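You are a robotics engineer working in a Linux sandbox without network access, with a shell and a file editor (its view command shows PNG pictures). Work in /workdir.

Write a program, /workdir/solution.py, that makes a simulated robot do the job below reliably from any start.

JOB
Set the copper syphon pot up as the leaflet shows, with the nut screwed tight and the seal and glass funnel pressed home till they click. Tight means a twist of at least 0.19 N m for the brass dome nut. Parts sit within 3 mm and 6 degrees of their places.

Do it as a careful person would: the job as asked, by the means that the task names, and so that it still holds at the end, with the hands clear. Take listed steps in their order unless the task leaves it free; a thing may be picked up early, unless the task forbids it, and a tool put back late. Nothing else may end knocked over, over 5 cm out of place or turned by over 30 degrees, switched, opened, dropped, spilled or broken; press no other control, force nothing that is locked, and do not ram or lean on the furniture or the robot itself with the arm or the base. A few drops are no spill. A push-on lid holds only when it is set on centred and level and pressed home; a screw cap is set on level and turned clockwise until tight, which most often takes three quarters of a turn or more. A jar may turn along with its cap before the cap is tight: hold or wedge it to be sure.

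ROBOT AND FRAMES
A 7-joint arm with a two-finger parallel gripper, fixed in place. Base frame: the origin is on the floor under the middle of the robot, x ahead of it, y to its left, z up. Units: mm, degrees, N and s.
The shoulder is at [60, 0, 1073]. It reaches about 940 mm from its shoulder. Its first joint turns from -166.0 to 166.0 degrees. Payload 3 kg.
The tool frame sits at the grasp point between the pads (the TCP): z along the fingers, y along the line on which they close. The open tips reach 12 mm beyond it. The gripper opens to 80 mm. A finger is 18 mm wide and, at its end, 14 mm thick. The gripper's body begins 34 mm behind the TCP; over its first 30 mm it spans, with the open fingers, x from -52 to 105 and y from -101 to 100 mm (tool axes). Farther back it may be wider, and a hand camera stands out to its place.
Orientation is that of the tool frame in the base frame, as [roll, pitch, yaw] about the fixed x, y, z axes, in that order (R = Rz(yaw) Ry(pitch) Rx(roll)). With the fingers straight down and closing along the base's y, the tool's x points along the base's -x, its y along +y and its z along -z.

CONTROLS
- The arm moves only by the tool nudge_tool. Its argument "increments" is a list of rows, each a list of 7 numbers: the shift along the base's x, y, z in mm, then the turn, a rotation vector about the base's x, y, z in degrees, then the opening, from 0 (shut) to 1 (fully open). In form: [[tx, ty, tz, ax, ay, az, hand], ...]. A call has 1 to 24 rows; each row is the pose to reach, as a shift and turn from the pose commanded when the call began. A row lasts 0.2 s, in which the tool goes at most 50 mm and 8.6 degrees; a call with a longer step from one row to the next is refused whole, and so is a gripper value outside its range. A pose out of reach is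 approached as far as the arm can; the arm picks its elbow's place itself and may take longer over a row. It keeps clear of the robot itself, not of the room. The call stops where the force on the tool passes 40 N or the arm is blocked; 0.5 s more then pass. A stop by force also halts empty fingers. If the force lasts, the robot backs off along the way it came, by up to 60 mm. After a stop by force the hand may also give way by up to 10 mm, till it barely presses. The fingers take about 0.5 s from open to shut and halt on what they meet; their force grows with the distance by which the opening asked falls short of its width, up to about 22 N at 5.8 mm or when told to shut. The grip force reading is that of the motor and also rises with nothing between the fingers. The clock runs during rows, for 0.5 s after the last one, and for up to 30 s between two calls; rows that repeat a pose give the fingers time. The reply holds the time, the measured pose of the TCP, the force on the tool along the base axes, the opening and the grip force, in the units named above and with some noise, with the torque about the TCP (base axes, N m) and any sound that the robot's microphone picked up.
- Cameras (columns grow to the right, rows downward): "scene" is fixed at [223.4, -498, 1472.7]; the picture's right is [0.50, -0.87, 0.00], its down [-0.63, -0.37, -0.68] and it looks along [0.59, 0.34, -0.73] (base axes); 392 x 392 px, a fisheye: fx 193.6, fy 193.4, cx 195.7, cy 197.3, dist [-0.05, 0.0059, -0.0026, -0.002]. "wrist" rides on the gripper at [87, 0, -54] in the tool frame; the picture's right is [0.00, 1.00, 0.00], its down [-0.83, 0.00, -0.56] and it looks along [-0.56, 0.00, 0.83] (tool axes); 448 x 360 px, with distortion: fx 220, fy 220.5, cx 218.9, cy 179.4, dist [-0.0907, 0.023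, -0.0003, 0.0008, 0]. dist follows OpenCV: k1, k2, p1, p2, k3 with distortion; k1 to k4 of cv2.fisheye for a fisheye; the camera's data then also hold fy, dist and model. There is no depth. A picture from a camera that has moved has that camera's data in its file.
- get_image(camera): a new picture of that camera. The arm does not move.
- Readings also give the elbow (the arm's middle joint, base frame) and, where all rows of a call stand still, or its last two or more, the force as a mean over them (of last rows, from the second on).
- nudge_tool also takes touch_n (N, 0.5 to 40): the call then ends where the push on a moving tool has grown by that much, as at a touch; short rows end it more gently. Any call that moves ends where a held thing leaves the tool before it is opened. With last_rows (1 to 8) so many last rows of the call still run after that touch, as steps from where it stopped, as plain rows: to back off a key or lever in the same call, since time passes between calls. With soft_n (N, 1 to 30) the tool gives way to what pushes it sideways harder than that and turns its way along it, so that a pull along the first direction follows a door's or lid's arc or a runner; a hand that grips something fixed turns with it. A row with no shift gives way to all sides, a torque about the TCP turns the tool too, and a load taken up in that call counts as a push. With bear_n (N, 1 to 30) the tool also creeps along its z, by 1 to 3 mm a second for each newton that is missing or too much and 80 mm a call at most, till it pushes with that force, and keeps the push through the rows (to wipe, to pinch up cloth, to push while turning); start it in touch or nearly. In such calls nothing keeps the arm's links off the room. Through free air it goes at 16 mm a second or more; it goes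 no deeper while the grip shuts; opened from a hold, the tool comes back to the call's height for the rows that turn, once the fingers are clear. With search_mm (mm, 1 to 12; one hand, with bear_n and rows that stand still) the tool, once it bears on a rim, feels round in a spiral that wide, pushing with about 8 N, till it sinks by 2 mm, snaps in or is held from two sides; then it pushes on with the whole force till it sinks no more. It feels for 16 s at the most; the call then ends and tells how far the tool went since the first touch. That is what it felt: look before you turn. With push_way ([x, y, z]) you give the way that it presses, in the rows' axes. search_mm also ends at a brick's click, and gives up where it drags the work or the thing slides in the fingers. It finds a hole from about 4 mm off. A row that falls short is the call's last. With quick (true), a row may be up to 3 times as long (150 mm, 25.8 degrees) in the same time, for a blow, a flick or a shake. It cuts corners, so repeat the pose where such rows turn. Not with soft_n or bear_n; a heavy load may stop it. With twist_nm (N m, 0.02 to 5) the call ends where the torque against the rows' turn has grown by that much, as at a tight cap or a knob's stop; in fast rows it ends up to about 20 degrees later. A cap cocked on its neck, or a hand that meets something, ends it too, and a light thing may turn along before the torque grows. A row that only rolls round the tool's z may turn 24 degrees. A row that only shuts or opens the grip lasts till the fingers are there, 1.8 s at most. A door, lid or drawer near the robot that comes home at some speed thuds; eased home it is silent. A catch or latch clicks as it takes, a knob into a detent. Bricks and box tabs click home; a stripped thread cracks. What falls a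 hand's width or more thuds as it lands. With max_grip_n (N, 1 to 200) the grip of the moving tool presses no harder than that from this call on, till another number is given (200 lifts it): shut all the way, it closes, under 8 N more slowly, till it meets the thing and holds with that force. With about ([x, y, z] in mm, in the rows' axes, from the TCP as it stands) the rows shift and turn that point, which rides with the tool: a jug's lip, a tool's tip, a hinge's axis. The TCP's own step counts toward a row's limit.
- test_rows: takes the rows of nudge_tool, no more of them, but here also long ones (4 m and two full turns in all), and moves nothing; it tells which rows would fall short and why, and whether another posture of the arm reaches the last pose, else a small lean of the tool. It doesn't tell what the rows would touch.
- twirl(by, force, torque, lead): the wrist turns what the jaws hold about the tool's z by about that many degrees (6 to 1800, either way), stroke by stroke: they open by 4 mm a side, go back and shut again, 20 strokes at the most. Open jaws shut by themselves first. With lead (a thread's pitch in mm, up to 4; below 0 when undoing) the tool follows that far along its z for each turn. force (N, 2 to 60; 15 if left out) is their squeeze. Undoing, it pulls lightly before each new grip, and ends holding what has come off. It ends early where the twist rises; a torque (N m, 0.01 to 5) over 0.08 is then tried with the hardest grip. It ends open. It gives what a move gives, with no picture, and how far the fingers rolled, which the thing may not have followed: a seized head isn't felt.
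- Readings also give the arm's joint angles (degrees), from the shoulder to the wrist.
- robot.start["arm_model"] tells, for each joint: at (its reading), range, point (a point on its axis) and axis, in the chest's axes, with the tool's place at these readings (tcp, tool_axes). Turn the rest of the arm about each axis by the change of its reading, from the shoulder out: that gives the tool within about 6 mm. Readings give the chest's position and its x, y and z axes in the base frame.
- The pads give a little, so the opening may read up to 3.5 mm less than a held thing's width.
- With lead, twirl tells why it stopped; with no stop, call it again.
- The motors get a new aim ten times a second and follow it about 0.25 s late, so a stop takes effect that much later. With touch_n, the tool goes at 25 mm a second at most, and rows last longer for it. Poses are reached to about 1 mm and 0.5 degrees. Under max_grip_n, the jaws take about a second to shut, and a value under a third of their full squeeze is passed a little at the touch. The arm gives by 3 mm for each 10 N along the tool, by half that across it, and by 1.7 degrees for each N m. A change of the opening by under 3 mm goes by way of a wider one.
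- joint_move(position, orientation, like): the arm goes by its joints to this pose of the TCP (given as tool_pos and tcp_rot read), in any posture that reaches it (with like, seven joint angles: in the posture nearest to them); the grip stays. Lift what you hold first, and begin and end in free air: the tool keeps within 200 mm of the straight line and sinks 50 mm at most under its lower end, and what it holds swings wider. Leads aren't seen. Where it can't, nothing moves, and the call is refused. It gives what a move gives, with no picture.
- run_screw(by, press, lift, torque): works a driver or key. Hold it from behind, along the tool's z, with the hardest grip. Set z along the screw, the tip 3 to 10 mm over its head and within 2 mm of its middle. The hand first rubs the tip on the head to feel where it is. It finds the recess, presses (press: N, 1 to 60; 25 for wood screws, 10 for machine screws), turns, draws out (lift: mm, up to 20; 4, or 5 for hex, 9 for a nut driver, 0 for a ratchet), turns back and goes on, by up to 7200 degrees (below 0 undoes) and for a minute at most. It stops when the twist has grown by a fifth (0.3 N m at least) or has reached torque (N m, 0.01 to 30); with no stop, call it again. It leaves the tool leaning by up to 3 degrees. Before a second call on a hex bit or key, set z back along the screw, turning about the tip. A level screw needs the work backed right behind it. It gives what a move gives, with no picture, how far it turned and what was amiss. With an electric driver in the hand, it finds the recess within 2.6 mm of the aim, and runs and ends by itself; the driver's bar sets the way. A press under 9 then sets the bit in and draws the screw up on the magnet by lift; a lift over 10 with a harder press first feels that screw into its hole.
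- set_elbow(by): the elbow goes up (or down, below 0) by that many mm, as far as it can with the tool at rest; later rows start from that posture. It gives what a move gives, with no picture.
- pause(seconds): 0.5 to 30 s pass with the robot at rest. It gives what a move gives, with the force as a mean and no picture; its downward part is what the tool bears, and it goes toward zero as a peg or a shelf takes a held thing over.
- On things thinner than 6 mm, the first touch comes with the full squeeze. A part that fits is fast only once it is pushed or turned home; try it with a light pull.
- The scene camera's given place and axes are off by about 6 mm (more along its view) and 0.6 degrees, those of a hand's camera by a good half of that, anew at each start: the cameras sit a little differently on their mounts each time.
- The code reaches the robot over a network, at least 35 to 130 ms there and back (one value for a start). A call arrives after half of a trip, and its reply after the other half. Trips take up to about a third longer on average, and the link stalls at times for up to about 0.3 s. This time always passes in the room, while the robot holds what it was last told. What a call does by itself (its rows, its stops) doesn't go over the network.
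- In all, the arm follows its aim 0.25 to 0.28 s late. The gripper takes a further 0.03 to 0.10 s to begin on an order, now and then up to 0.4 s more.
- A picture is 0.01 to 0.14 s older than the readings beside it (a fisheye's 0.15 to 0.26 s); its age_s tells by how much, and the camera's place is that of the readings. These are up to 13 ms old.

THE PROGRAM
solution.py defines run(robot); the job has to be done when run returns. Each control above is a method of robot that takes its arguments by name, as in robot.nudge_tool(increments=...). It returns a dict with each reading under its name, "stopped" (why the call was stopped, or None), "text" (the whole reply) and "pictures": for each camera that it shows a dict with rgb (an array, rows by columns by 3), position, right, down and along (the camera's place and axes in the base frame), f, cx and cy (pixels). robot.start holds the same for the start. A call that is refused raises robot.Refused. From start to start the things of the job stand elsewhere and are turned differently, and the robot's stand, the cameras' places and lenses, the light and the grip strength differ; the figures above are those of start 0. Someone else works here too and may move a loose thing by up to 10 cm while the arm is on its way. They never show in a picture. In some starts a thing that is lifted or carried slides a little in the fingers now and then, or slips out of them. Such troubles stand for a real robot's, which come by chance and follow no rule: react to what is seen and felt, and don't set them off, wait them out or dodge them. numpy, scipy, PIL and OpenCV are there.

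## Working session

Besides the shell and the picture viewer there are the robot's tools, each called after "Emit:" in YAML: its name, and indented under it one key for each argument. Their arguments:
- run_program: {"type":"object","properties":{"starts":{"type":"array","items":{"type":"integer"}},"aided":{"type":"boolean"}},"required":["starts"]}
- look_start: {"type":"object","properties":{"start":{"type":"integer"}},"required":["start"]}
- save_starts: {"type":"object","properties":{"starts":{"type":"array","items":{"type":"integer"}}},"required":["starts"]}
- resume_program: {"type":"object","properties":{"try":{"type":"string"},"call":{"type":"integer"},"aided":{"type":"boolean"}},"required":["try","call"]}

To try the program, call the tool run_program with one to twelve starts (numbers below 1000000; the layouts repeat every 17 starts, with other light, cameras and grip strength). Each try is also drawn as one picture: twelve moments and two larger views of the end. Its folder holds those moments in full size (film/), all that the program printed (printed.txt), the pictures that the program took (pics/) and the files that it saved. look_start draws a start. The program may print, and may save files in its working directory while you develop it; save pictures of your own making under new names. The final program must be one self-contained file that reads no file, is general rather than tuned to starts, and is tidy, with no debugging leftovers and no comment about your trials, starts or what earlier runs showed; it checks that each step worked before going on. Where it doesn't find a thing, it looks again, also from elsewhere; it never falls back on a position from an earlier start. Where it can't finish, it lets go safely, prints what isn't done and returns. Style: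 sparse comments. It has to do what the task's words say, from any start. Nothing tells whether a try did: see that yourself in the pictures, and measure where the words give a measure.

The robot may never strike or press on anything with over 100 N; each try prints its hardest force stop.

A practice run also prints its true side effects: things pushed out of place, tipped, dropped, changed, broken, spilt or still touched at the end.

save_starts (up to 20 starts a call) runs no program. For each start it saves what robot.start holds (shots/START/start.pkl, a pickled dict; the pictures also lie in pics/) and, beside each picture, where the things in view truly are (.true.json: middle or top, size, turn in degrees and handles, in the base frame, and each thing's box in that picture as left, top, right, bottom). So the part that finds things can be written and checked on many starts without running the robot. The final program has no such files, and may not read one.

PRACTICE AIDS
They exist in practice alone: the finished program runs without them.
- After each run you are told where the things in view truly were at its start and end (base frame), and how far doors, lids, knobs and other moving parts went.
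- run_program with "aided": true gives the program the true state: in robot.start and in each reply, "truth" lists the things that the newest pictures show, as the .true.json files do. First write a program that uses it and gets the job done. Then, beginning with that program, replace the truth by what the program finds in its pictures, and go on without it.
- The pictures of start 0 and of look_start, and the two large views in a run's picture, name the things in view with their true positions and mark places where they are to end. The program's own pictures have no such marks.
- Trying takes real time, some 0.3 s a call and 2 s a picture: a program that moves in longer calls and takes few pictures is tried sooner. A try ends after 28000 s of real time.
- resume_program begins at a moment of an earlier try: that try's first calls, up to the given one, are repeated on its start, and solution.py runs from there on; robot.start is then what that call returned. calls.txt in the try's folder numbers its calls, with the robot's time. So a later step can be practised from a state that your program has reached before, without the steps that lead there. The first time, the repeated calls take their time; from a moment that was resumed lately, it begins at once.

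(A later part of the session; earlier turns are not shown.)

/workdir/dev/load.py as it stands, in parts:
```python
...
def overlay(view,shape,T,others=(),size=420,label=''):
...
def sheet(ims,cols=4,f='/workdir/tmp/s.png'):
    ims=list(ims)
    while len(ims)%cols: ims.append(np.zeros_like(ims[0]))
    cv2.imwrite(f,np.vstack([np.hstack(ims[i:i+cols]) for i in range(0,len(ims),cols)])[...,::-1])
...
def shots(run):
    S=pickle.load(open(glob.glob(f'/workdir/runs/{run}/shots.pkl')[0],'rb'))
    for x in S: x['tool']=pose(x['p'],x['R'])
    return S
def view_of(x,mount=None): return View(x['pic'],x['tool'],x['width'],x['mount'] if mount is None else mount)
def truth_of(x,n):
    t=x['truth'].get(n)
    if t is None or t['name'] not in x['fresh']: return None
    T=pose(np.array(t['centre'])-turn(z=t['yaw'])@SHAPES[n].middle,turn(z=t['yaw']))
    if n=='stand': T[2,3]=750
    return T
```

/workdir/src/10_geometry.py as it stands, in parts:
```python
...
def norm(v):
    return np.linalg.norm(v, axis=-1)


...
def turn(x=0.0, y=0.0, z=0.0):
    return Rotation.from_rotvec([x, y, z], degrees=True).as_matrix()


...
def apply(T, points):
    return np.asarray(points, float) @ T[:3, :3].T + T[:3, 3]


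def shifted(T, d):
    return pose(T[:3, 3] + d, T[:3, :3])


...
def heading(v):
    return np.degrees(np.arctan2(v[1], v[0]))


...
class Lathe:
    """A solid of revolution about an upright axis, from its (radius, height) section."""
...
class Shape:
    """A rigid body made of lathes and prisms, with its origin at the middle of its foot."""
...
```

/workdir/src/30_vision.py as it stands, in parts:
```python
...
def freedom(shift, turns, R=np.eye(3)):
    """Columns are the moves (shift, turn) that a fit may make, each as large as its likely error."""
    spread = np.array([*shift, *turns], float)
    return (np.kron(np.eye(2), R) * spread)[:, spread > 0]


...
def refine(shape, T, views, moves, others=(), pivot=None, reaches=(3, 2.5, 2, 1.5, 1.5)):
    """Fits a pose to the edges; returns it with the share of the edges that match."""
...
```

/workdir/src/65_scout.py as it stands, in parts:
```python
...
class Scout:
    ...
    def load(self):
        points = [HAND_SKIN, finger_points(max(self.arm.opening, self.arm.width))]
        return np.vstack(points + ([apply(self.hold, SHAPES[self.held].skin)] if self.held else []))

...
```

```bash
cd /workdir && python3 - <<'E'
import pickle,glob,numpy as np
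for f in sorted(glob.glob('runs/02[234]_*/shots.pkl')):
    S=pickle.load(open(f,'rb')); out=[]; last=None
    for x in S:
        t=x['truth']
        if 'fork arm' in t and t['fork arm']['centre'][2]>900 and 'copper fork arm' in x['fresh']:
            c=np.array(t['fork arm']['centre'][:2])-t['stand']['centre'][:2]; a=np.radians(t['stand']['yaw'])
            v=(t['fork arm']['yaw']-t['stand']['yaw'],round(-c[0]*np.sin(a)+c[1]*np.cos(a),1),t['fork arm']['centre'][2])
            if v!=last: out.append((x['name'][:9],*map(float,v)))
            last=v
    t=S[-1]['truth']
    print(f[5:15],out[:9],'globe',t['globe']['centre'],t['stand']['centre'])
S=pickle.load(open('runs/024_start8/shots.pkl','rb'))
print([(x['call'],x['truth']['nut']['centre'][2],x['truth']['nut']['yaw']) for x in S if x['name'].startswith('nut')])
E
grep -h "placed.*yaw" runs/02[234]*/log.txt | grep -v stirr | cut -c1-200 | grep "err.*err"
```

```text
022_start0 [('fork arm ', 0.0, -0.7, 983.0), ('fork arm ', 0.0, -0.7, 970.0), ('fork arm ', 0.0, 0.0, 983.0), ('fork arm ', 0.0, 0.0, 971.0), ('fork arm ', 0.0, 0.0, 936.0), ('nut place', -2.0, -0.7, 944.0), ('globe pla', -1.0, -0.7, 944.0)] globe [546.0, 480.0, 905.0] [535.0, 493.0, 854.0]
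022_start1 [('fork arm ', 0.0, 0.0, 983.0), ('fork arm ', 0.0, 0.7, 970.0), ('fork arm ', 0.0, -0.3, 936.0), ('nut place', -2.0, -1.4, 944.0), ('globe pla', -2.0, -2.1, 944.0)] globe [545.0, 480.0, 905.0] [534.0, 495.0, 854.0]
023_start2 [('fork arm ', 0.0, 0.7, 982.0), ('fork arm ', 0.0, 0.0, 971.0), ('fork arm ', 1.0, 0.0, 936.0), ('nut place', -1.0, -0.7, 944.0)] globe [548.0, 480.0, 905.0] [535.0, 493.0, 854.0]
023_start3 [] globe [435.0, 694.0, 818.0] [535.0, 493.0, 854.0]
023_start4 [] globe [475.0, 696.0, 818.0] [535.0, 493.0, 854.0]
023_start5 [('fork arm ', 1.0, -2.1, 982.0), ('fork arm ', 0.0, -1.4, 970.0), ('fork arm ', 0.0, 0.0, 936.0), ('nut place', -1.0, -0.4, 944.0), ('seal plac', -1.0, -1.1, 944.0)] globe [546.0, 480.0, 905.0] [535.0, 494.0, 854.0]
023_start6 [('fork arm ', 1.0, -1.4, 980.0), ('fork arm ', 0.0, -0.7, 970.0), ('fork arm ', 0.0, 0.0, 936.0), ('nut place', -2.0, -1.4, 944.0), ('stirrer p', -1.0, -1.4, 944.0)] globe [546.0, 480.0, 905.0] [535.0, 493.0, 854.0]
023_start7 [('fork arm ', 0.0, -2.8, 983.0), ('fork arm ', 0.0, -1.4, 970.0), ('fork arm ', 0.0, 0.0, 936.0), ('nut place', -2.0, -2.1, 944.0), ('nut place', -2.0, -1.1, 944.0), ('nut place', -2.0, -0.5, 944.0)] globe [416.0, 685.0, 818.0] [544.0, 506.0, 854.0]
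023_start8 [('fork arm ', 1.0, -1.4, 983.0), ('fork arm ', 0.0, -0.7, 970.0), ('fork arm ', 0.0, 0.0, 936.0), ('nut place', -2.0, -1.1, 944.0), ('seal plac', -2.0, -0.4, 944.0), ('seal plac', -2.0, -1.1, 944.0)] globe [545.0, 479.0, 905.0] [535.0, 493.0, 854.0]
023_start9 [('fork arm ', 0.0, -0.7, 983.0)] globe [484.0, 711.0, 818.0] [535.0, 493.0, 854.0]
024_start5 [('fork arm ', 0.0, 1.4, 981.0), ('fork arm ', 0.0, -1.4, 952.0), ('fork arm ', 0.0, 0.0, 936.0), ('nut place', -1.0, -1.4, 944.0), ('nut place', -2.0, -1.4, 944.0)] globe [545.0, 479.0, 905.0] [535.0, 493.0, 854.0]
024_start7 [('fork arm ', 0.0, 0.0, 983.0), ('fork arm ', 0.0, 0.7, 951.0), ('fork arm ', 1.0, 0.0, 936.0), ('nut place', -1.0, -0.7, 944.0), ('nut place', -2.0, -0.7, 944.0)] globe [545.0, 478.0, 905.0] [534.0, 493.0, 854.0]
024_start8 [('fork arm ', 1.0, -0.7, 983.0), ('fork arm ', 0.0, 0.0, 936.0), ('nut place', -1.0, -0.7, 944.0), ('seal plac', -2.0, -0.7, 944.0), ('funnel pl', -2.0, -2.1, 944.0)] globe [547.0, 478.0, 904.0] [535.0, 493.0, 854.0]
[(49, 761.0, -50.0), (61, 761.0, -50.0), (65, 991.0, -35.0), (77, 961.0, 125.0), (92, 960.0, 61.0), (96, 960.0, 61.0)]
[312] placed err [-0.0, 0.4, 0.5] tilt 0.0/0 off seat [-0.1, -0.2, -0.0] q 0.69 0.71 err [-0.7, 0.2, 1.0] tilt 0.0/0 yaw -46.3/-47.0
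[261] placed err [0.1, 0.5, 0.1] tilt 0.0/0 off seat [0.3, 0.4, -0.1] q 0.25 0.75 err [1.0, 0.3, 0.7] tilt 0.0/0 yaw -45.9/-47.0
[300] placed err [0.1, -0.1, 1.0] tilt 0.0/0 off seat [-0.4, -0.1, -0.0] q 0.70 0.73 err [-0.2, -0.3, 1.5] tilt 0.0/0 yaw -46.5/-46.0
[333] placed err [0.8, 0.4, -1.0] tilt 0.0/0 off seat [0.5, 1.1, -0.0] q 0.67 0.80 err [0.4, 0.2, -0.5] tilt 0.0/0 yaw -45.3/-45.0
[295] placed err [-0.2, 0.5, -0.4] tilt 0.0/0 off seat [0.2, 0.6, -0.1] q 0.68 0.76 err [0.2, -0.1, 0.1] tilt 0.0/0 yaw -46.5/-47.0
[295] placed err [0.9, 0.3, -0.3] tilt 0.0/0 off seat [0.6, 0.3, -0.0] q 0.66 0.71 err [1.1, 0.1, 0.1] tilt 0.0/0 yaw -45.7/-46.0
[120] placed err [0.6, 0.6, -0.0] tilt 0.0/0 off seat [0.0, 0.4, 0.0] q 0.69 0.76 err [0.1, -0.1, 0.4] tilt 0.0/0 yaw -46.7/-47.0
[104] placed err [0.2, 0.2, -0.0] tilt 0.0/0 off seat [-0.1, -0.0, 0.0] q 0.71 0.78 err [0.1, -0.2, 0.4] tilt 0.0/0 yaw -46.3/-47.0
[97] placed err [0.8, -0.0, -0.0] tilt 0.0/0 off seat [1.2, 0.1, 0.0] q 0.58 0.71 err [0.3, -0.2, 0.4] tilt 0.0/1 yaw -46.2/-46.0
```

```bash
cd /workdir && N=12 python3 dev/sum.py 022 023 | cut -c1-210; sed -n '/fork arm pick/,/REGROUP/p' runs/023_start9/log.txt | head -30 | cut -c1-200
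```

```text
022_start0 real 705.07 cpu 133.77 fork ['-46.3/-47.0'] | Stopped: it is not found. Not done: lid, stirrer.
   s5 [20] see nut err [-1.4 -1.2 0.6] tilt 0.0/0 q 0.34 0.00 0.48 0.48 0.30 0.42
  fork arm REGRO s34 [231] == fork arm REGROUP it does not go in t 374.70
  fork arm place s37 [257] {'bear_n': 6 'search_mm': 3} [507.8 519.5 953.4] F [0.07 -1.94 2.64] w 67.60 stopped in row 8: it sank and bears again or is held from two sides;
  lid place s72 [500] stand [533.0 493.6] err [-2.0 0.6 5.7] tilt 0.0/0 yaw -46.1/-45.0 q 0.47
  lid place s72 [500] onto err [-4.3 0.6 5.7] tilt 0.0/0 q 0.28
  lid place s73 [508] stand [533.0 493.6] err [-2.0 0.6 5.7] tilt 0.0/0 yaw -46.1/-45.0 q 0.31
  lid place s73 [508] onto err [-4.3 0.6 5.7] tilt 0.0/0 q 0.27
  lid place s74 [514] stand [533.0 493.6] err [-2.0 0.6 5.7] tilt 0.0/0 yaw -46.1/-45.0 q 0.30
  lid REGROUP it s74 [514] == lid REGROUP it does not sit in its place t 927.90
  lid REGROUP it s74 [515] SEEK lid
  lid REGROUP it s76 [521] see lid NONE q 0.28 0.00
  lid REGROUP it s76 [521] see lid NONE q 0.23 0.14 0.09 0.25 0.19 0.30
022_start1 real 671.56 cpu 113.49 fork ['-45.9/-47.0'] | Stopped: it is not found. Not done: filter, lid, stirrer.
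  fork arm place s34 [207] {'bear_n': 6 'search_mm': 3} [509.7 522.0 953.9] F [-1.12 -1.43 4.18] w 67.50 stopped in row 8: it sank and bears again or is held from two sides;
  fork arm place s35 [212] placed err [1.8 0.4 8.7] tilt 0.0/16 yaw -44.9/-46.0 off seat [0.4 0.4 -0.0] q
  globe place s46 [299] {'bear_n': 6 'search_mm': 3} [546.0 482.0 965.4] F [-0.22 -1.65 4.12] w 54.70 stopped in row 8: it sank and bears again or is held from two sides;
  filter place s65 [422] onto err [1.8 0.4 3.6] tilt 0.0/0 q 0.25
  filter place s66 [429] stand [537.1 495.6] err [3.1 0.6 7.3] tilt 0.0/0 yaw -46.5/-45.0 q 0.38
  filter place s66 [429] onto err [5.6 -0.9 10.0] tilt 0.0/0 q 0.15
  filter place s67 [436] stand [537.1 495.6] err [3.1 0.6 7.3] tilt 0.0/0 yaw -46.5/-45.0 q 0.18
  filter REGROUP s67 [436] == filter REGROUP it does not sit in its place t 873.30
  filter REGROUP s67 [437] SEEK filter
  filter REGROUP s69 [443] see filter NONE q 0.11 0.19
  filter REGROUP s69 [443] see filter NONE q 0.21 0.23 0.28 0.20 0.10 0.23
  filter REGROUP s70 [447] see filter NONE q 0.20
023_start2 real 997.68 cpu 130.32 fork ['-46.5/-46.0'] | The syphon pot is set up.
  fork arm place s34 [238] {'bear_n': 6 'search_mm': 3} [508.4 519.1 955.1] F [-1.26 -1.75 2.9] w 67.10 stopped in row 8: it sank and bears again or is held from two sides;
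  lid place s68 [472] hold err [0.4 -1.8 -0.2] tilt 0.4/0 [9.9 -0.1 27.6] q 0.51 0.58 0.42 0.07
023_start3 real 367.29 cpu 81.72 fork  | Stopped: the wick holder would not go in its place. Not done
  wick holder RE s14 [77] == wick holder REGROUP no clear way t 165.00
  wick holder RE s15 [79] == wick holder REGROUP no clear way t 168.50
  wick holder RE s16 [81] == wick holder REGROUP no clear way t 172.10
  wick holder RE s17 [83] == wick holder REGROUP no clear way t 175.60
023_start4 real 398.81 cpu 95.71 fork  | Stopped: the wick holder would not go in its place. Not done
  wick holder RE s11 [78] == wick holder REGROUP no clear way t 160.90
  wick holder RE s11 [79] SEEK wick holder
  wick holder RE s13 [92] == wick holder REGROUP no clear way t 186.20
  wick holder RE s13 [93] SEEK wick holder
  wick holder RE s15 [106] == wick holder REGROUP no clear way t 211.90
  wick holder RE s15 [107] SEEK wick holder
  wick holder RE s17 [120] == wick holder REGROUP no clear way t 237.30
  wick holder RE s17 [121] SEEK wick holder
023_start5 real 1040.52 cpu 103.38 fork ['-45.3/-45.0'] | Stopped: the seal would not go in its place. Not done: seal,
   s5 [20] see nut err [-1.7 -2.1 -0.9] tilt 0.0/0 q 0.21 0.47 0.39 0.21 0.27 0.18
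   s5 [20] see snuffer err [-2.9 1.2 -0.4] tilt 0.0/0 q 0.41 0.10 0.22 0.20 0.08 0.06
  burner place s9 [46] hold err [-0.8 0.3 -0.2] tilt 1.1/1 [9.3 0.0 28.9] q 0.16 0.17 0.58 0.57 SLID 6.6
  snuffer place s21 [156] hold err [1.8 0.2 -1.1] tilt 0.6/0 [2.1 -0.0 16.5] q 0.62 0.66 0.07 0.08
  snuffer place s22 [159] hold err [0.4 1.9 -0.7] tilt 0.2/0 [2.1 0.0 16.5] q 0.61 0.62 0.15 0.15
  snuffer place s23 [171] hold err [-0.1 1.9 -0.4] tilt 0.2/0 [2.1 0.0 16.5] q 0.57 0.57 0.14 0.17
  nut place s39 [291] hold err [1.8 1.3 -1.4] tilt 0.0/0 [-1.6 -0.1 15.3] q 0.58 0.56 0.56 0.11
  nut place s40 [294] hold err [1.8 1.0 -0.7] tilt 0.1/0 [-1.6 -0.1 15.2] q 0.64 0.67 0.67 0.11
  nut place s41 [307] hold err [1.3 1.7 -1.1] tilt 0.0/0 [-1.5 -0.1 15.1] q 0.55 0.57 0.14 0.13
  globe place s46 [355] onto err [-0.8 2.0 -0.5] tilt 0.0/0 yaw -45.4/-45.0 q 0.54
  seal REGROUP t s49 [397] == seal REGROUP the fingers did not close on it t 735.40
  seal REGROUP t s49 [399] SEEK seal
023_start6 real 1034.17 cpu 116.91 fork ['-46.5/-47.0'] | The syphon pot is set up.
  lid place s71 [518] {'touch_n': 3} [546.9 479.7 1104.0] F [-0.1 -0.3 0.1] w 16.00 stopped in row 9: the force on the tool changed by as much as was aske pop
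  stirrer pick s73 [526] see stirrer err [-0.2 3.6 -0.3] tilt 0.0/0 yaw -46.4/-47.0 q 0.72
  stirrer place s77 [555] {'bear_n': 6 'search_mm': 3} [611.8 468.2 900.6] F [-1.01 0.48 1.48] w 3.60 stopped in row 8: it sank and bears again or is held from two sides;
  stirrer REGROU s78 [560] == stirrer REGROUP it does not sit in its place t 966.50
  stirrer REGROU s78 [561] SEEK stirrer
  stirrer place s85 [608] {'bear_n': 6 'search_mm': 3} [611.9 468.1 899.6] F [-0.3 -1.54 5.06] w 4.00
  stirrer place s86 [622] placed err [-1.9 2.3 -0.3] tilt 0.0/0 yaw -46.7/-47.0 off seat [-0.8 0.7 0.0] q 0.71
023_start7 real 837.60 cpu 93.95 fork  | Stopped: the nut would not go in its place. Not done: nut, g
  snuffer place s20 [143] hold err [1.8 1.1 0.3] tilt 0.0/0 [1.9 -0.1 15.7] q 0.64 0.66 0.15 0.05
  snuffer place s21 [146] hold err [0.3 2.0 -0.5] tilt 0.4/0 [1.9 -0.1 15.8] q 0.60 0.59 0.19 0.20
  snuffer place s22 [159] hold err [-0.3 2.1 -0.1] tilt 0.4/0 [1.9 -0.1 15.8] q 0.54 0.53 0.53 0.14
  fork arm pick s31 [230] {} [315.4 578.3 809.3] F [-1.0 0.4 1.1] w 0.00 stopped in row 6: the held thing left the tool; the commanded pose is
  fork arm REGRO s31 [230] == fork arm REGROUP it slipped out of the fingers t 354.30
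  fork arm REGRO s31 [231] SEEK fork arm
  nut REGROUP it s44 [338] == nut REGROUP it does not get tight t 754.90
  nut place s47 [356] hold err [0.5 0.1 6.4] tilt 0.8/0 [-1.5 0.1 28.1] q 0.03 0.20 0.19 0.23 SLID 9.8
  nut place s48 [363] hold err [0.6 -0.0 8.7] tilt 0.1/0 [-1.7 0.5 36.4] q 0.09 0.18 0.18 0.19 SLID 8.3
  nut place s49 [370] hold err [0.7 -0.4 9.1] tilt 0.8/0 [-1.6 1.2 43.7] q 0.06 0.14 0.14 0.16 SLID 7.3
  nut REGROUP it s49 [381] == nut REGROUP it does not get tight t 831.30
  nut place s50 [384] hold err [-9.1 -12.0 5.1] tilt 6.4/0 [-6.3 0.4 41.9] q 0.00 0.28 0.07 0.04 SLID 5.1
023_start8 real 1210.26 cpu 119.43 fork ['-45.7/-46.0'] | The syphon pot is set up.
   s5 [20] see nut err [-1.3 -1.7 -0.3] tilt 0.0/0 q 0.30 0.50 0.32 0.06 0.23 0.28
  snuffer place s21 [122] hold err [-0.1 2.6 -0.2] tilt 0.1/1 [1.6 -0.0 16.4] q 0.51 0.53 0.15 0.14
  snuffer place s22 [131] hold err [0.6 1.9 -0.7] tilt 0.1/1 [1.7 -0.1 16.4] q 0.53 0.54 0.15 0.19
  fork arm place s35 [227] placed err [1.8 -0.8 8.1] tilt 0.0/16 yaw -45.0/-45.0 off seat [0.8 -0.1 0.0] q
  nut pick s36 [230] see nut NONE q 0.01
  nut pick s36 [230] SEEK nut
  nut pick s38 [236] see nut NONE q 0.01
  seal REGROUP i s55 [398] == seal REGROUP it does not click home t 765.50
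  seal REGROUP i s58 [442] == seal REGROUP it does not click home t 823.30
  stirrer place s83 [641] hold err [-3.5 -0.7 -0.6] tilt 1.0/4 yaw 5.1/4.0 [97.0 -0.1 91.2] q 0.62 0.65 0.62 0.60
  stirrer place s84 [646] hold err [2.5 -1.8 -0.7] tilt 0.1/5 yaw 136.3/135.0 [97.0 -0.2 91.1] q 0.55 0.58 0.57 0.57
  stirrer place s85 [658] hold err [1.9 -2.4 -0.3] tilt 0.1/5 yaw 136.1/135.0 [96.9 -0.2 91.2] q 0.59 0.61 0.58 0.58
023_start9 real 553.75 cpu 109.61 fork  | Stopped: the fork arm would not go in its place. Not done: f
  windscreen pla s26 [160] hold err [13.1 -7.7 37.0] tilt 2.5/0 [13.7 -0.0 47.8] q 0.05 0.07 0.11 0.08
  windscreen pla s26 [161] {} [697.0 260.4 836.7] F [0.1 0.1 -0.2] w 0.00 stopped in row 1: the held thing left the tool; the commanded pose is
  windscreen REG s26 [161] == windscreen REGROUP it slipped out of the fingers t 276.50
  windscreen REG s26 [162] SEEK windscreen
  windscreen REG s28 [168] see windscreen err [4.2 -2.4 0.1] tilt 0.0/0 q 0.42
  windscreen pic s29 [171] see windscreen err [2.9 -1.9 0.1] tilt 0.0/0 q 0.37
  windscreen pla s31 [184] hold err [0.0 -0.3 0.0] tilt 0.2/0 [12.8 -0.0 43.5] q 0.62 0.63 0.62 0.19 SLID 4.4
  fork arm place s38 [236] {'touch_n': 3} [508.0 519.3 980.4] F [-0.5 1.0 0.2] w 0.00 stopped in row 3: the held thing left the tool; the commanded pose is
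  fork arm REGRO s38 [236] == fork arm REGROUP it slipped out of the fingers t 376.90
  fork arm REGRO s38 [238] SEEK fork arm
  fork arm REGRO s40 [244] see fork arm NONE q 0.01
  fork arm REGRO s40 [244] see fork arm NONE q 0.25 0.19 0.19 0.25 0.14 0.14 0.24 0.18
[211] == fork arm pick t 342.40
[213]   shot 35
[214] see fork arm err [0.7, 0.5, 0.5] tilt 0.0/0 yaw -58.0/-58.0 q 0.70
[223]   shot 36
[225] picked 67.50 lean 0 yaw 31.70 q 0.65
[225] == fork arm place t 362.20
[226]   shot 37
[227] hold err [0.6, -0.5, -0.2] tilt 0.5/1 yaw -58.7/-58.0 [-0.9, 19.9, 13.9] q 0.66 0.66 0.60 0.29
[229]   shot 38
[230] hold err [0.0, 0.4, 0.1] tilt 0.1/0 yaw -44.7/-45.0 [-0.8, 19.9, 13.9] q 0.68 0.68 0.68 0.31
[230] stand [535.2, 492.8] err [0.2, -0.2, 2.7] tilt 0.0/0 yaw -45.1/-45.0 q 0.68
[236]    nudge_tool {'touch_n': 3} [508.0, 519.3, 980.4] F [-0.5, 1.0, 0.2] w 0.00 stopped in row 3: the held thing left the tool; the commanded pose is   
[236] == fork arm REGROUP it slipped out of the fingers t 376.90
[252] == fork arm pick t 409.60
[252] == fork arm REGROUP there is no room to take hold t 409.60
[260] == fork arm pick t 434.30
[260] == fork arm REGROUP there is no room to take hold t 434.30
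[267] == fork arm pick t 446.20
[267] == fork arm REGROUP there is no room to take hold t 446.20
```

```bash
cd /workdir && python3 - <<'E'
import pickle,glob,numpy as np
for r,a,b in (('023_start9',222,237),('023_start9',152,162),('023_start7',225,231)):
    C=pickle.load(open(f'runs/{r}/calls.pkl','rb')); print(r)
    for i in range(a,b):
        n,l,kw,x=C[i]
        if 'tool_pos' in x: print(' ',i+1,n,len(kw.get('increments',[])),x['time_s'],x['tool_pos'],x['width'],x['grip_force'],x.get('mean force',x['wrist_force']),(x['stopped'] or '')[:50],x.get('heard'))
# slides by truth: offset of the held thing from the tool at each shot
for f in sorted(glob.glob('runs/02[234]_*/shots.pkl')):
    S=pickle.load(open(f,'rb')); last=None; ev=[]
    for x in S:
        h=x['held']
        if h and h in x['truth'] and x['truth'][h]['name'] in x['fresh']:
            d=x['R'].T@(np.array(x['truth'][h]['centre'])-x['p'])
            if last and last[0]==h and np.linalg.norm(d-last[1])>2.2 and x['call']-last[2]<40: ev.append((h,x['call'],(d-last[1]).round(1).tolist(),x['truth'][h]['tilt']))
            last=h,d,x['call']
        elif not h: last=None
    print(f[5:15],ev[:7])
E
```

```text
023_start9
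  223 pause 0 360.3 [326.8, 624.5, 764.1] 67.5 23.4 [0.09, 0.01, 0.27]  None
  225 nudge_tool 6 362.2 [327.8, 625.2, 809.4] 67.5 22.8 [0.9, 0.3, -1.9]  None
  226 pause 0 363.6 [327.8, 625.1, 808.9] 67.5 23.3 [-0.03, 0.28, -1.26]  None
  228 nudge_tool 19 368.7 [507.0, 519.6, 992.4] 67.5 22.8 [-0.2, 0.5, -0.7]  None
  229 pause 0 370.1 [507.0, 519.3, 992.4] 67.5 23.1 [0.1, -0.13, -1.31]  None
  231 nudge_tool 2 371.4 [508.6, 519.4, 991.9] 67.5 23.0 [-0.1, 0.6, -0.5]  None
  232 nudge_tool 2 372.4 [507.5, 519.5, 991.6] 67.5 23.2 [0.1, 0.3, -1.0]  None
  233 nudge_tool 2 373.4 [508.4, 518.6, 992.2] 67.5 22.6 [0.4, 0.8, -1.9]  None
  234 nudge_tool 2 374.4 [507.5, 519.5, 992.0] 67.5 22.7 [-0.5, 0.2, -1.2]  None
  235 nudge_tool 2 375.4 [508.6, 518.5, 991.5] 67.5 23.0 [-0.4, -0.6, -1.3]  None
  236 nudge_tool 3 376.9 [508.0, 519.3, 980.4] 0.0 17.7 [-0.5, 1.0, 0.2] stopped in row 3: the held thing left the tool; th None
  237 nudge_tool 3 378.5 [508.0, 519.4, 980.8] 79.8 0.0 [0.09, 0.25, -0.02]  None
023_start9
  153 nudge_tool 2 267.8 [695.6, 260.6, 795.7] 75.0 0.0 [-0.6, -0.1, 0.3]  None
  154 nudge_tool 2 268.8 [696.5, 259.5, 795.6] 75.0 0.1 [0.2, 0.4, 0.7]  None
  155 nudge_tool 3 270.1 [696.5, 259.4, 795.6] 56.3 23.1 [-0.47, -0.16, -0.31]  None
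  156 pause 0 271.5 [696.5, 259.4, 795.6] 56.3 23.3 [0.04, -0.16, 0.33]  None
  158 nudge_tool 6 273.5 [697.1, 260.4, 836.7] 46.3 0.0 [0.6, -0.8, -0.6]  None
  159 pause 0 274.9 [697.1, 260.4, 836.7] 0.0 18.2 [-0.06, -0.11, 0.13]  None
  161 nudge_tool 16 276.5 [697.0, 260.4, 836.7] 0.0 18.0 [0.1, 0.1, -0.2] stopped in row 1: the held thing left the tool; th None
  162 nudge_tool 3 278.1 [697.1, 260.4, 836.8] 74.7 0.0 [0.15, -0.12, -0.11]  None
023_start7
  226 nudge_tool 2 349.4 [315.4, 579.2, 763.9] 80.1 0.1 [-0.5, -1.9, 0.5]  None
  227 nudge_tool 3 350.8 [315.4, 579.2, 763.8] 67.5 26.8 [0.05, -0.07, 0.39]  None
  228 pause 0 352.1 [315.3, 579.2, 763.9] 67.5 26.5 [0.18, -0.04, 0.31]  None
  230 nudge_tool 6 354.3 [315.4, 578.3, 809.3] 0.0 20.5 [-1.0, 0.4, 1.1] stopped in row 6: the held thing left the tool; th None
  231 nudge_tool 3 355.9 [315.4, 578.3, 809.3] 80.1 0.1 [0.09, 0.03, 0.0]  None
022_start0 [('filter', 454, [-0.6, -0.6, 2.7], 1)]
022_start1 []
023_start2 []
023_start3 []
023_start4 []
023_start5 [('burner', 45, [1.5, -0.2, 5.7], 1)]
023_start6 []
023_start7 [('nut', 340, [-0.9, 1.4, 30.0], 0), ('nut', 355, [-0.2, -0.5, -11.9], 0), ('nut', 362, [-0.4, 0.6, 10.6], 0), ('nut', 369, [-0.3, 0.9, 7.7], 0), ('nut', 383, [-18.5, -1.2, -5.8], 0), ('nut', 386, [-6.0, 2.1, 22.7], 0), ('nut', 396, [-1.3, -1.2, -6.5], 0)]
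023_start8 []
023_start9 [('wick holder', 75, [-2.0, 0.0, 1.7], 0), ('windscreen', 159, [19.8, 11.6, 37.3], 0)]
024_start5 [('fork arm', 58, [-0.4, 0.3, 4.3], 0)]
024_start7 []
024_start8 []
```

```bash
cd /workdir && python3 - <<'E'
import pickle,glob,numpy as np
rows=[]
for f in sorted(glob.glob('runs/02[234]_*/calls.pkl')):
    C=pickle.load(open(f,'rb')); last=None; prev=None
    for n,l,kw,x in C:
        if 'tool_pos' not in x: continue
        p=np.array(x['tool_pos'])
        if n=='nudge_tool' and last is not None:
            d=np.array(kw['increments'][-1][:3])
            if len(kw)==1 and len(kw['increments'])==2 and not x['stopped'] and np.linalg.norm(d)<3 and prev is not None:
                rows.append((*d,*(p-last),*prev))
            if np.linalg.norm(d)>0.05: prev=d
        last=p
R=np.array(rows); print(len(R))
d,a,pv=R[:,:3],R[:,3:6],R[:,6:]
u=lambda v:v/np.linalg.norm(v,axis=1)[:,None]
n=np.linalg.norm(d,axis=1)
for lo,hi in ((0,.5),(.5,.7),(.7,1),(1,1.5),(1.5,3)):
    k=(n>=lo)&(n<hi); X=np.stack([u(d[k]).ravel(),u(pv[k]).ravel()],1); y=(a[k]-d[k]).ravel()
    c=np.linalg.lstsq(X,y,rcond=None)[0]; print(lo,hi,k.sum(),c.round(2),'rms',y.std().round(2),(y-X@c).std().round(2))
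print(R[100:112].round(2))
E
```

```text
1713
 ** On entry to DLASCL parameter number  4 had an illegal value
 ** On entry to DLASCL parameter number  4 had an illegal value
 ** On entry to DLASCL parameter number  4 had an illegal value
 ** On entry to DLASCL parameter number  4 had an illegal value
 ** On entry to DLASCL parameter number  5 had an illegal value
 ** On entry to DLASCL parameter number  4 had an illegal value<stdin>:16: RuntimeWarning: invalid value encountered in divide
Traceback (most recent call last):
  File "<stdin>", line 20, in <module>
numpy.linalg.LinAlgError: SVD did not converge in Linear Least Squares
```

```bash
cd /workdir && python3 - <<'E'
import pickle,glob,numpy as np
np.set_printoptions(suppress=True,linewidth=170,precision=2)
rows=[]
for f in sorted(glob.glob('runs/02[234]_*/calls.pkl')):
    C=pickle.load(open(f,'rb')); last=None; prev=None
    for n,l,kw,x in C:
        if 'tool_pos' not in x: continue
        p=np.array(x['tool_pos'])
        if n=='nudge_tool' and last is not None:
            d=np.array(kw['increments'][-1][:3])
            if len(kw)==1 and len(kw['increments'])==2 and not x['stopped'] and .05<np.linalg.norm(d)<3 and prev is not None:
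                rows.append((*d,*(p-last),*prev))
            if np.linalg.norm(d)>0.05: prev=d
        last=p
R=np.array(rows); print(len(R))
d,a,pv=R[:,:3],R[:,3:6],R[:,6:]
u=lambda v:v/np.linalg.norm(v,axis=1)[:,None]
n=np.linalg.norm(d,axis=1)
for lo,hi in ((0,.5),(.5,.7),(.7,1),(1,1.5),(1.5,3)):
    k=(n>=lo)&(n<hi); X=np.stack([u(d[k]).ravel(),u(pv[k]).ravel()],1); y=(a[k]-d[k]).ravel()
    c=np.linalg.lstsq(X,y,rcond=None)[0]; print(lo,hi,k.sum(),c.round(2),'rms',y.std().round(2),(y-X@c).std().round(2))
print(R[100:112].round(2))
E
```

```text
1689
0 0.5 174 [0.07 0.13] rms 0.42 0.41
0.5 0.7 353 [0.23 0.15] rms 0.48 0.45
0.7 1 571 [0.33 0.15] rms 0.49 0.45
1 1.5 415 [0.36 0.07] rms 0.51 0.47
1.5 3 176 [ 0.25 -0.1 ] rms 0.53 0.51
[[   0.59   -0.83   -0.17    1.7    -1.4     0.     -0.41   -0.53    0.23]
 [  -1.11    0.57   -0.17   -1.5     0.7    -0.5     0.59   -0.83   -0.17]
 [   0.39   -0.13    0.33    0.5    -1.3     0.2    -1.11    0.57   -0.17]
 [   2.16    1.93    0.37    3.6     1.9    -0.2   -88.63   57.73 -189.13]
 [  -1.44    0.03    0.57   -2.2    -0.1     0.4     2.16    1.93    0.37]
 [   0.76    0.13    0.17    1.2     0.9    -0.4    -1.44    0.03    0.57]
 [  -0.44   -0.77    0.57    0.     -0.8     1.2     0.76    0.13    0.17]
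 [  -0.44    0.03   -0.63    0.1     0.     -1.     -0.44   -0.77    0.57]
 [  -0.94    0.53   -0.43   -0.8     0.2    -0.1    -0.24   -0.87   -2.93]
 [  -0.14    0.33   -0.33   -0.1     0.     -0.1    -0.94    0.53   -0.43]
 [  -0.63    1.31    0.14   -0.5     1.      0.8    17.05   11.2    -0.94]
 [   1.27   -0.09    2.34    1.9    -1.1     2.1    -0.13    0.31  -13.66]]
```

```bash
cd /workdir && sed -n '/funnel place/,/stirrer pick/p' runs/024_start5/log.txt | sed 's/nudge_tool//; s/stopped in row.*//' | cut -c1-150 | head -70; python3 - <<'E'
import pickle,glob,numpy as np
for f in sorted(glob.glob('runs/02[234]_*/shots.pkl')):
    S=pickle.load(open(f,'rb')); last={}; ev=[]; touched=set()
    for x in S:
        if x['held']: touched.add(x['held'])
        for n,t in x['truth'].items():
            if n in last and n not in touched and np.linalg.norm(np.array(t['centre'])-last[n]['centre'])>6: ev.append((n,x['name'],x['call'],(np.array(t['centre'])-last[n]['centre']).tolist(),t['yaw']-last[n]['yaw']))
            last[n]=t
    print(f[5:15],ev[:4])
E
```

```text
[192] == funnel place t 479.60
[194]   shot 31
[195] hold err [2.2, 1.5, 0.0] tilt 0.3/0 [74.7, -0.5, 185.4] q 0.34 0.35 0.32 0.22 0.35 0.33 0.20
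[195] stand [534.5, 492.8] err [-0.5, -0.2, 2.6] tilt 0.0/0 yaw -45.0/-45.0 q 0.34
[195] onto err [0.4, -0.1, 0.0] tilt 0.0/0 q 0.57
[202]     {'touch_n': 3} [545.8, 480.3, 1072.1] F [1.2, 1.4, -2.2] w 71.70 
[202] depth 0.20 off [0.9, 0.7]
[202] depth after 0.20
[202] release 0.20
[205]   shot 32
[206] stand [534.7, 493.1] err [-0.3, 0.1, 2.6] tilt 0.0/0 yaw -45.2/-45.0 q 0.60
[206] placed err [1.9, 3.0, 0.1] tilt 0.0/0 off seat [0.4, 1.8, 0.0] q 0.36
[206] == lid pick t 508.10
[208]   shot 33
[209] see lid err [0.3, -0.5, -0.4] tilt 0.0/0 q 0.66
[219]   shot 34
[221] picked 15.70 lean 12 yaw 56.46 q 0.64
[221] == lid place t 530.10
[224]   shot 35
[225] hold err [0.5, -0.3, -0.7] tilt 0.2/0 [5.3, -0.2, 28.4] q 0.65 0.66 0.65 0.10 0.66 0.38 0.11
[225] stand [534.3, 492.9] err [-0.7, -0.1, 2.6] tilt 0.0/0 yaw -45.2/-45.0 q 0.60
[225] onto err [1.5, 2.7, 0.1] tilt 0.0/0 q 0.30
[230]     {'touch_n': 2} [546.8, 481.1, 1110.8] F [0.7, -0.7, 0.6] w 15.70 
[230] depth 6.91 off [1.9, 0.9]
[231]   shot 36
[232] hold err [0.4, 0.3, -0.5] tilt 0.3/0 [5.3, -0.2, 28.4] q 0.63 0.64 0.19 0.30 0.64 0.33 0.21
[233]     {'bear_n': 3} [545.9, 480.8, 1110.3] F [-0.05, -0.46, 2.21] w 15.70   
[233] == lid REGROUP it does not go in t 550.30
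[234] == lid place t 551.50
[236]   shot 37
[237] hold err [0.4, -0.3, -0.8] tilt 0.2/0 [5.3, -0.2, 28.4] q 0.62 0.62 0.62 0.10 0.66 0.66 0.13
[237] stand [534.6, 492.5] err [-0.4, -0.5, 2.6] tilt 0.0/0 yaw -45.2/-45.0 q 0.60
[237] onto err [0.8, 1.3, 0.1] tilt 0.0/0 q 0.30
[240]     {'touch_n': 2} [545.0, 480.5, 1110.7] F [-0.2, -0.1, 0.2] w 15.70 
[240] depth 6.80 off [-0.3, 0.5]
[241]   shot 38
[242] hold err [-0.5, -0.1, -0.5] tilt 0.1/0 [5.3, -0.2, 28.4] q 0.62 0.62 0.25 0.34 0.66 0.34 0.28
[243]     {'bear_n': 3} [545.1, 479.9, 1109.6] F [0.0, -0.16, 1.89] w 15.70   
[243] == lid REGROUP it does not go in t 563.70
[244] == lid place t 564.90
[246]   shot 39
[247] hold err [0.2, -0.2, -0.8] tilt 2.9/3 [4.2, 0.1, 28.6] q 0.45 0.48 0.48 0.09 0.70 0.70 0.12
[247] stand [534.6, 492.6] err [-0.4, -0.4, 2.6] tilt 0.0/0 yaw -45.4/-45.0 q 0.55
[247] onto err [0.7, 1.3, 0.1] tilt 0.0/0 q 0.30
[252]     {'touch_n': 2} [544.7, 479.3, 1104.0] F [0.1, 0.8, 0.7] w 15.70 
[252] depth 0.14 off [-0.7, -0.6]
[252] depth after 0.14
[252] release 0.14
[255]   shot 40
[256] stand [534.5, 493.2] err [-0.5, 0.2, 2.6] tilt 0.0/0 yaw -45.1/-45.0 q 0.60
[256] placed err [0.1, -0.1, -0.4] tilt 0.0/0 off seat [-0.7, -1.1, 0.0] q 0.64
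[256] == stirrer pick t 581.90
022_start0 []
022_start1 []
023_start2 []
023_start3 []
023_start4 []
023_start5 [('seal', 'seal REGROUP', 401, [-46.0, 60.0, 0.0], 6.0)]
023_start6 []
023_start7 [('stand', 'nut place', 383, [5.0, 11.0, 0.0], -7.0)]
023_start8 [('nut', 'nut pick', 229, [-80.0, -48.0, 0.0], -16.0)]
023_start9 []
024_start5 [('fork arm', 'fork arm REGROUP', 36, [50.0, -27.0, 0.0], -1.0)]
024_start7 [('burner', 'seal pick', 137, [39.0, 60.0, 0.0], -1.0)]
024_start8 []
```

```bash
cd /workdir && cat > tmp/a.py <<'E'
exec(open('/workdir/dev/load.py').read())
S=shots('024_start5'); ims=[]
for i in (29,30,32,35):
    x=S[i]; v=view_of(x); T=truth_of(x,'funnel'); print(i,x['name'],x['truth']['funnel'])
    a=overlay(v,SHAPES['funnel'],T,size=480,label=f"{i} {x['name']}")
    ims.append(a)
for i in (29,30,32,35): ims.append(cv2.resize(S[i]['pic']['rgb'][::-1,::-1][:, 44:404],(480,480),interpolation=cv2.INTER_CUBIC))
sheet(ims,4)
E
python3 tmp/a.py
```

```text
29 funnel pick {'name': 'small glass funnel', 'centre': [372.0, 772.0, 877.0], 'size': [72.0, 72.0, 210.0], 'yaw': -24.0, 'tilt': 0, 'foot_top_z': [772.0, 982.0]}
30 funnel pick {'name': 'small glass funnel', 'centre': [371.0, 772.0, 877.0], 'size': [72.0, 72.0, 210.0], 'yaw': -24.0, 'tilt': 0, 'foot_top_z': [772.0, 982.0]}
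32 funnel place {'name': 'small glass funnel', 'centre': [544.0, 478.0, 977.0], 'size': [72.0, 72.0, 210.0], 'yaw': -46.0, 'tilt': 0, 'foot_top_z': [872.0, 1082.0]}
35 lid place {'name': 'small glass funnel', 'centre': [544.0, 478.0, 977.0], 'size': [72.0, 72.0, 210.0], 'yaw': -46.0, 'tilt': 0, 'foot_top_z': [872.0, 1082.0]}
```

View /workdir/tmp/s.png

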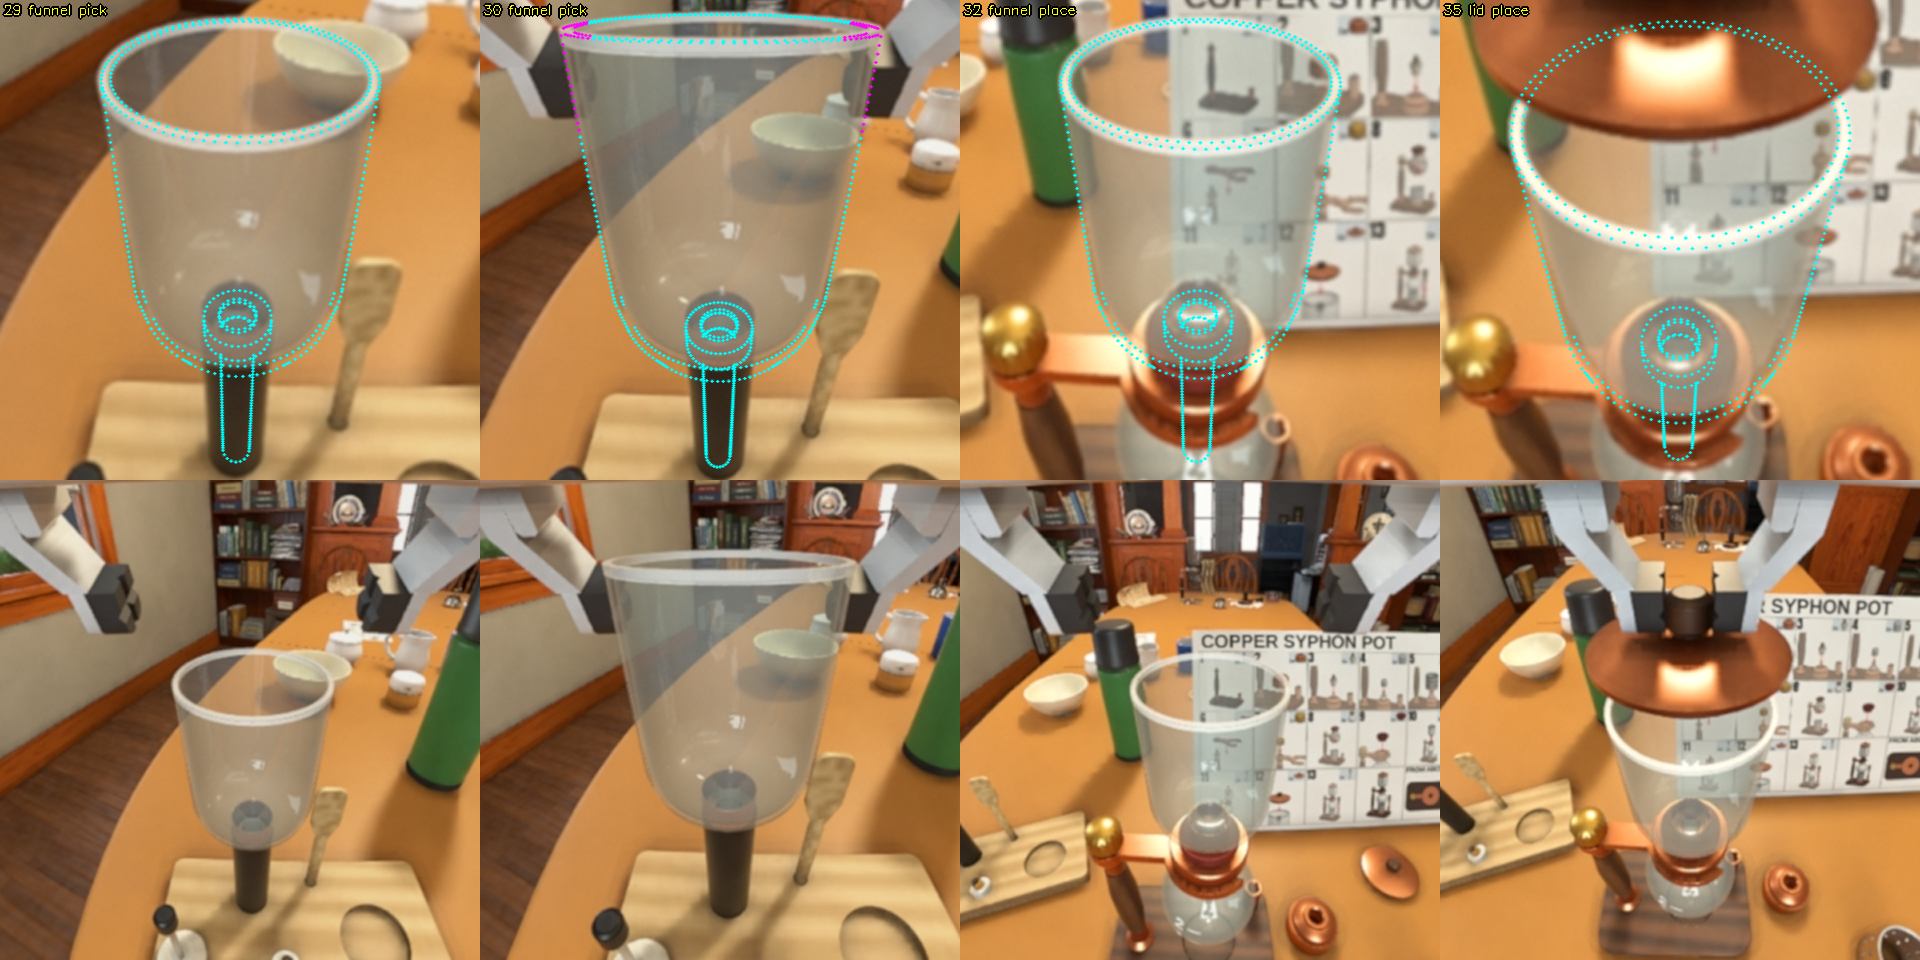

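```bash
cd /workdir && cat > tmp/a.py <<'E'
exec(open('/workdir/dev/load.py').read())
D=[]
for f in sorted(glob.glob('/workdir/runs/02[234]_*/shots.pkl')):
    for i,x in enumerate(shots(f.split('/')[3])):
        T=truth_of(x,'funnel')
        if T is not None and x['truth']['funnel']['tilt']==0 and x['name'].split()[0] in('funnel','filter','lid') and norm(apply(T,(0,0,200))-x['p'])<130:
            v=view_of(x); T[2,3]=x['truth']['funnel']['foot_top_z'][0]
            oth=[(SHAPES[n],P) for n,P in x['places'].items() if n!='funnel']
            if x['held'] not in(None,'funnel'): oth.append((SHAPES[x['held']],v.tool@x['hold']))
            D.append((f[14:24],i,x['name'],v,T,oth))
print(len(D))
def mk(ro=35.9,ri=33.6,lo=207.3,hi=210.3,body=35.9,inner=True):
    return Shape(Lathe([(0, 0), (6.7, 0), (6.7, 98), (0, 98)], glass=True),
        Lathe([(7, 98), (12.8, 98), (12.8, 107), (7, 107)],glass=not inner),
        Lathe([(7, 107), (12, 107), (22, 110), (30, 116), (34, 124), (body, 135), (body, lo), (body-.3,lo+.5),(ri+.3,lo+.5),(ri, lo), (33.6, 134),
               (32, 125), (27.5, 118.5), (21, 113), (7, 109)], glass=True),
        Lathe([(ri,lo),(ro,lo),(ro,hi),(ri,hi)]))
def ev(sh,verbose=False):
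    out=[]
    for r,i,n,v,T,oth in D:
        F,q=refine(sh,shifted(T,[.8,-.8,0]),[v],freedom((2,2,0),(0,0,0)),oth)
        d=(F[:3,3]-T[:3,3])@turn(z=heading(T[:3,3]-v.eye)); out.append((*d[:2],q))
        if verbose: print(r,i,n,np.round(out[-1],2))
    o=np.array(out); return o.mean(0),o.std(0)
if __name__=='__main__':
    print('old',ev(SHAPES['funnel']))
    for k in (dict(),dict(lo=206.5),dict(lo=208),dict(hi=209.7),dict(ri=33),dict(ri=32.4),dict(ro=36.3),dict(ro=35.5),dict(body=35.4)): print(k,ev(mk(**k)))
E
python3 tmp/a.py
```

```text
Traceback (most recent call last):
  File "/workdir/tmp/a.py", line 6, in <module>
    if T is not None and x['truth']['funnel']['tilt']==0 and x['name'].split()[0] in('funnel','filter','lid') and norm(apply(T,(0,0,200))-x['p'])<130:
                                                             ~~~~~~~~~~~~~~~~~^^^
IndexError: list index out of range
```

```bash
cd /workdir && sed -i "s/x\['name'\].split()\[0\] in/(x['name']+' x').split()[0] in/" tmp/a.py && python3 tmp/a.py
```

```text
82
old (array([ 0.  , -0.08,  0.43]), array([0.7 , 0.33, 0.11]))
{} (array([ 0.07, -0.07,  0.45]), array([0.73, 0.34, 0.11]))
{'lo': 206.5} (array([ 0.23, -0.06,  0.41]), array([0.73, 0.33, 0.11]))
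{'lo': 208} (array([-0.26, -0.07,  0.44]), array([0.7 , 0.33, 0.11]))
{'hi': 209.7} (array([ 0.21, -0.07,  0.41]), array([0.7 , 0.32, 0.11]))
{'ri': 33} (array([-0.1 , -0.04,  0.42]), array([0.78, 0.33, 0.1 ]))
{'ri': 32.4} (array([-0.09, -0.04,  0.39]), array([0.76, 0.39, 0.09]))
{'ro': 36.3} (array([ 0.18, -0.07,  0.45]), array([0.7 , 0.34, 0.11]))
{'ro': 35.5} (array([-0.03, -0.08,  0.44]), array([0.77, 0.36, 0.1 ]))
{'body': 35.4} (array([ 0.03, -0.16,  0.42]), array([0.78, 0.47, 0.11]))
```

```bash
cd /workdir && cat > tmp/b.py <<'E'
__name__='x'
exec(open('/workdir/tmp/a.py').read())
def basin(sh,reaches):
    out=[]
    for r,i,n,v,T,oth in D[::2]:
        R=turn(z=heading(T[:3,3]-v.eye)); row=[]
        for s in (-3,3):
            F,q=refine(sh,shifted(T,R@[s,.8,0]),[v],freedom((2,2,0),(0,0,0)),oth,reaches=reaches); row.append(((F[:3,3]-T[:3,3])@R)[0])
        out.append(row)
    o=np.array(out); return o.mean(0),np.percentile(abs(o),[50,90,100])
for nm,sh in (('old',SHAPES['funnel']),('new',mk(lo=207.5))):
    for re in ((3,2.5,2,1.5,1.5),(6,4,3,2,1.5)): print(nm,re,basin(sh,re))
sh=mk(lo=207.5); ims=[]
for r,i,n,v,T,oth in [d for d in D if d[0].startswith('023_start2')][:12][::2]:
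    F,q=refine(sh,T,[v],freedom((2,2,0),(0,0,0)),oth)
    rim=Shape(sh.solids[-1]); ims.append(overlay(v,rim,F,oth,size=600,label=f'{n} {q:.2f} {(F-T)[:2,3].round(1)}')[100:500])
sheet(ims,3)
E
python3 tmp/b.py
```

```text
82
old (3, 2.5, 2, 1.5, 1.5) (array([-1.28,  2.1 ]), array([1.81, 3.03, 6.52]))
old (6, 4, 3, 2, 1.5) (array([-0.53,  1.57]), array([0.69, 2.29, 6.59]))
new (3, 2.5, 2, 1.5, 1.5) (array([-0.78,  1.84]), array([1.22, 2.83, 3.75]))
new (6, 4, 3, 2, 1.5) (array([-0.13,  1.1 ]), array([0.62, 2.03, 3.65]))
```

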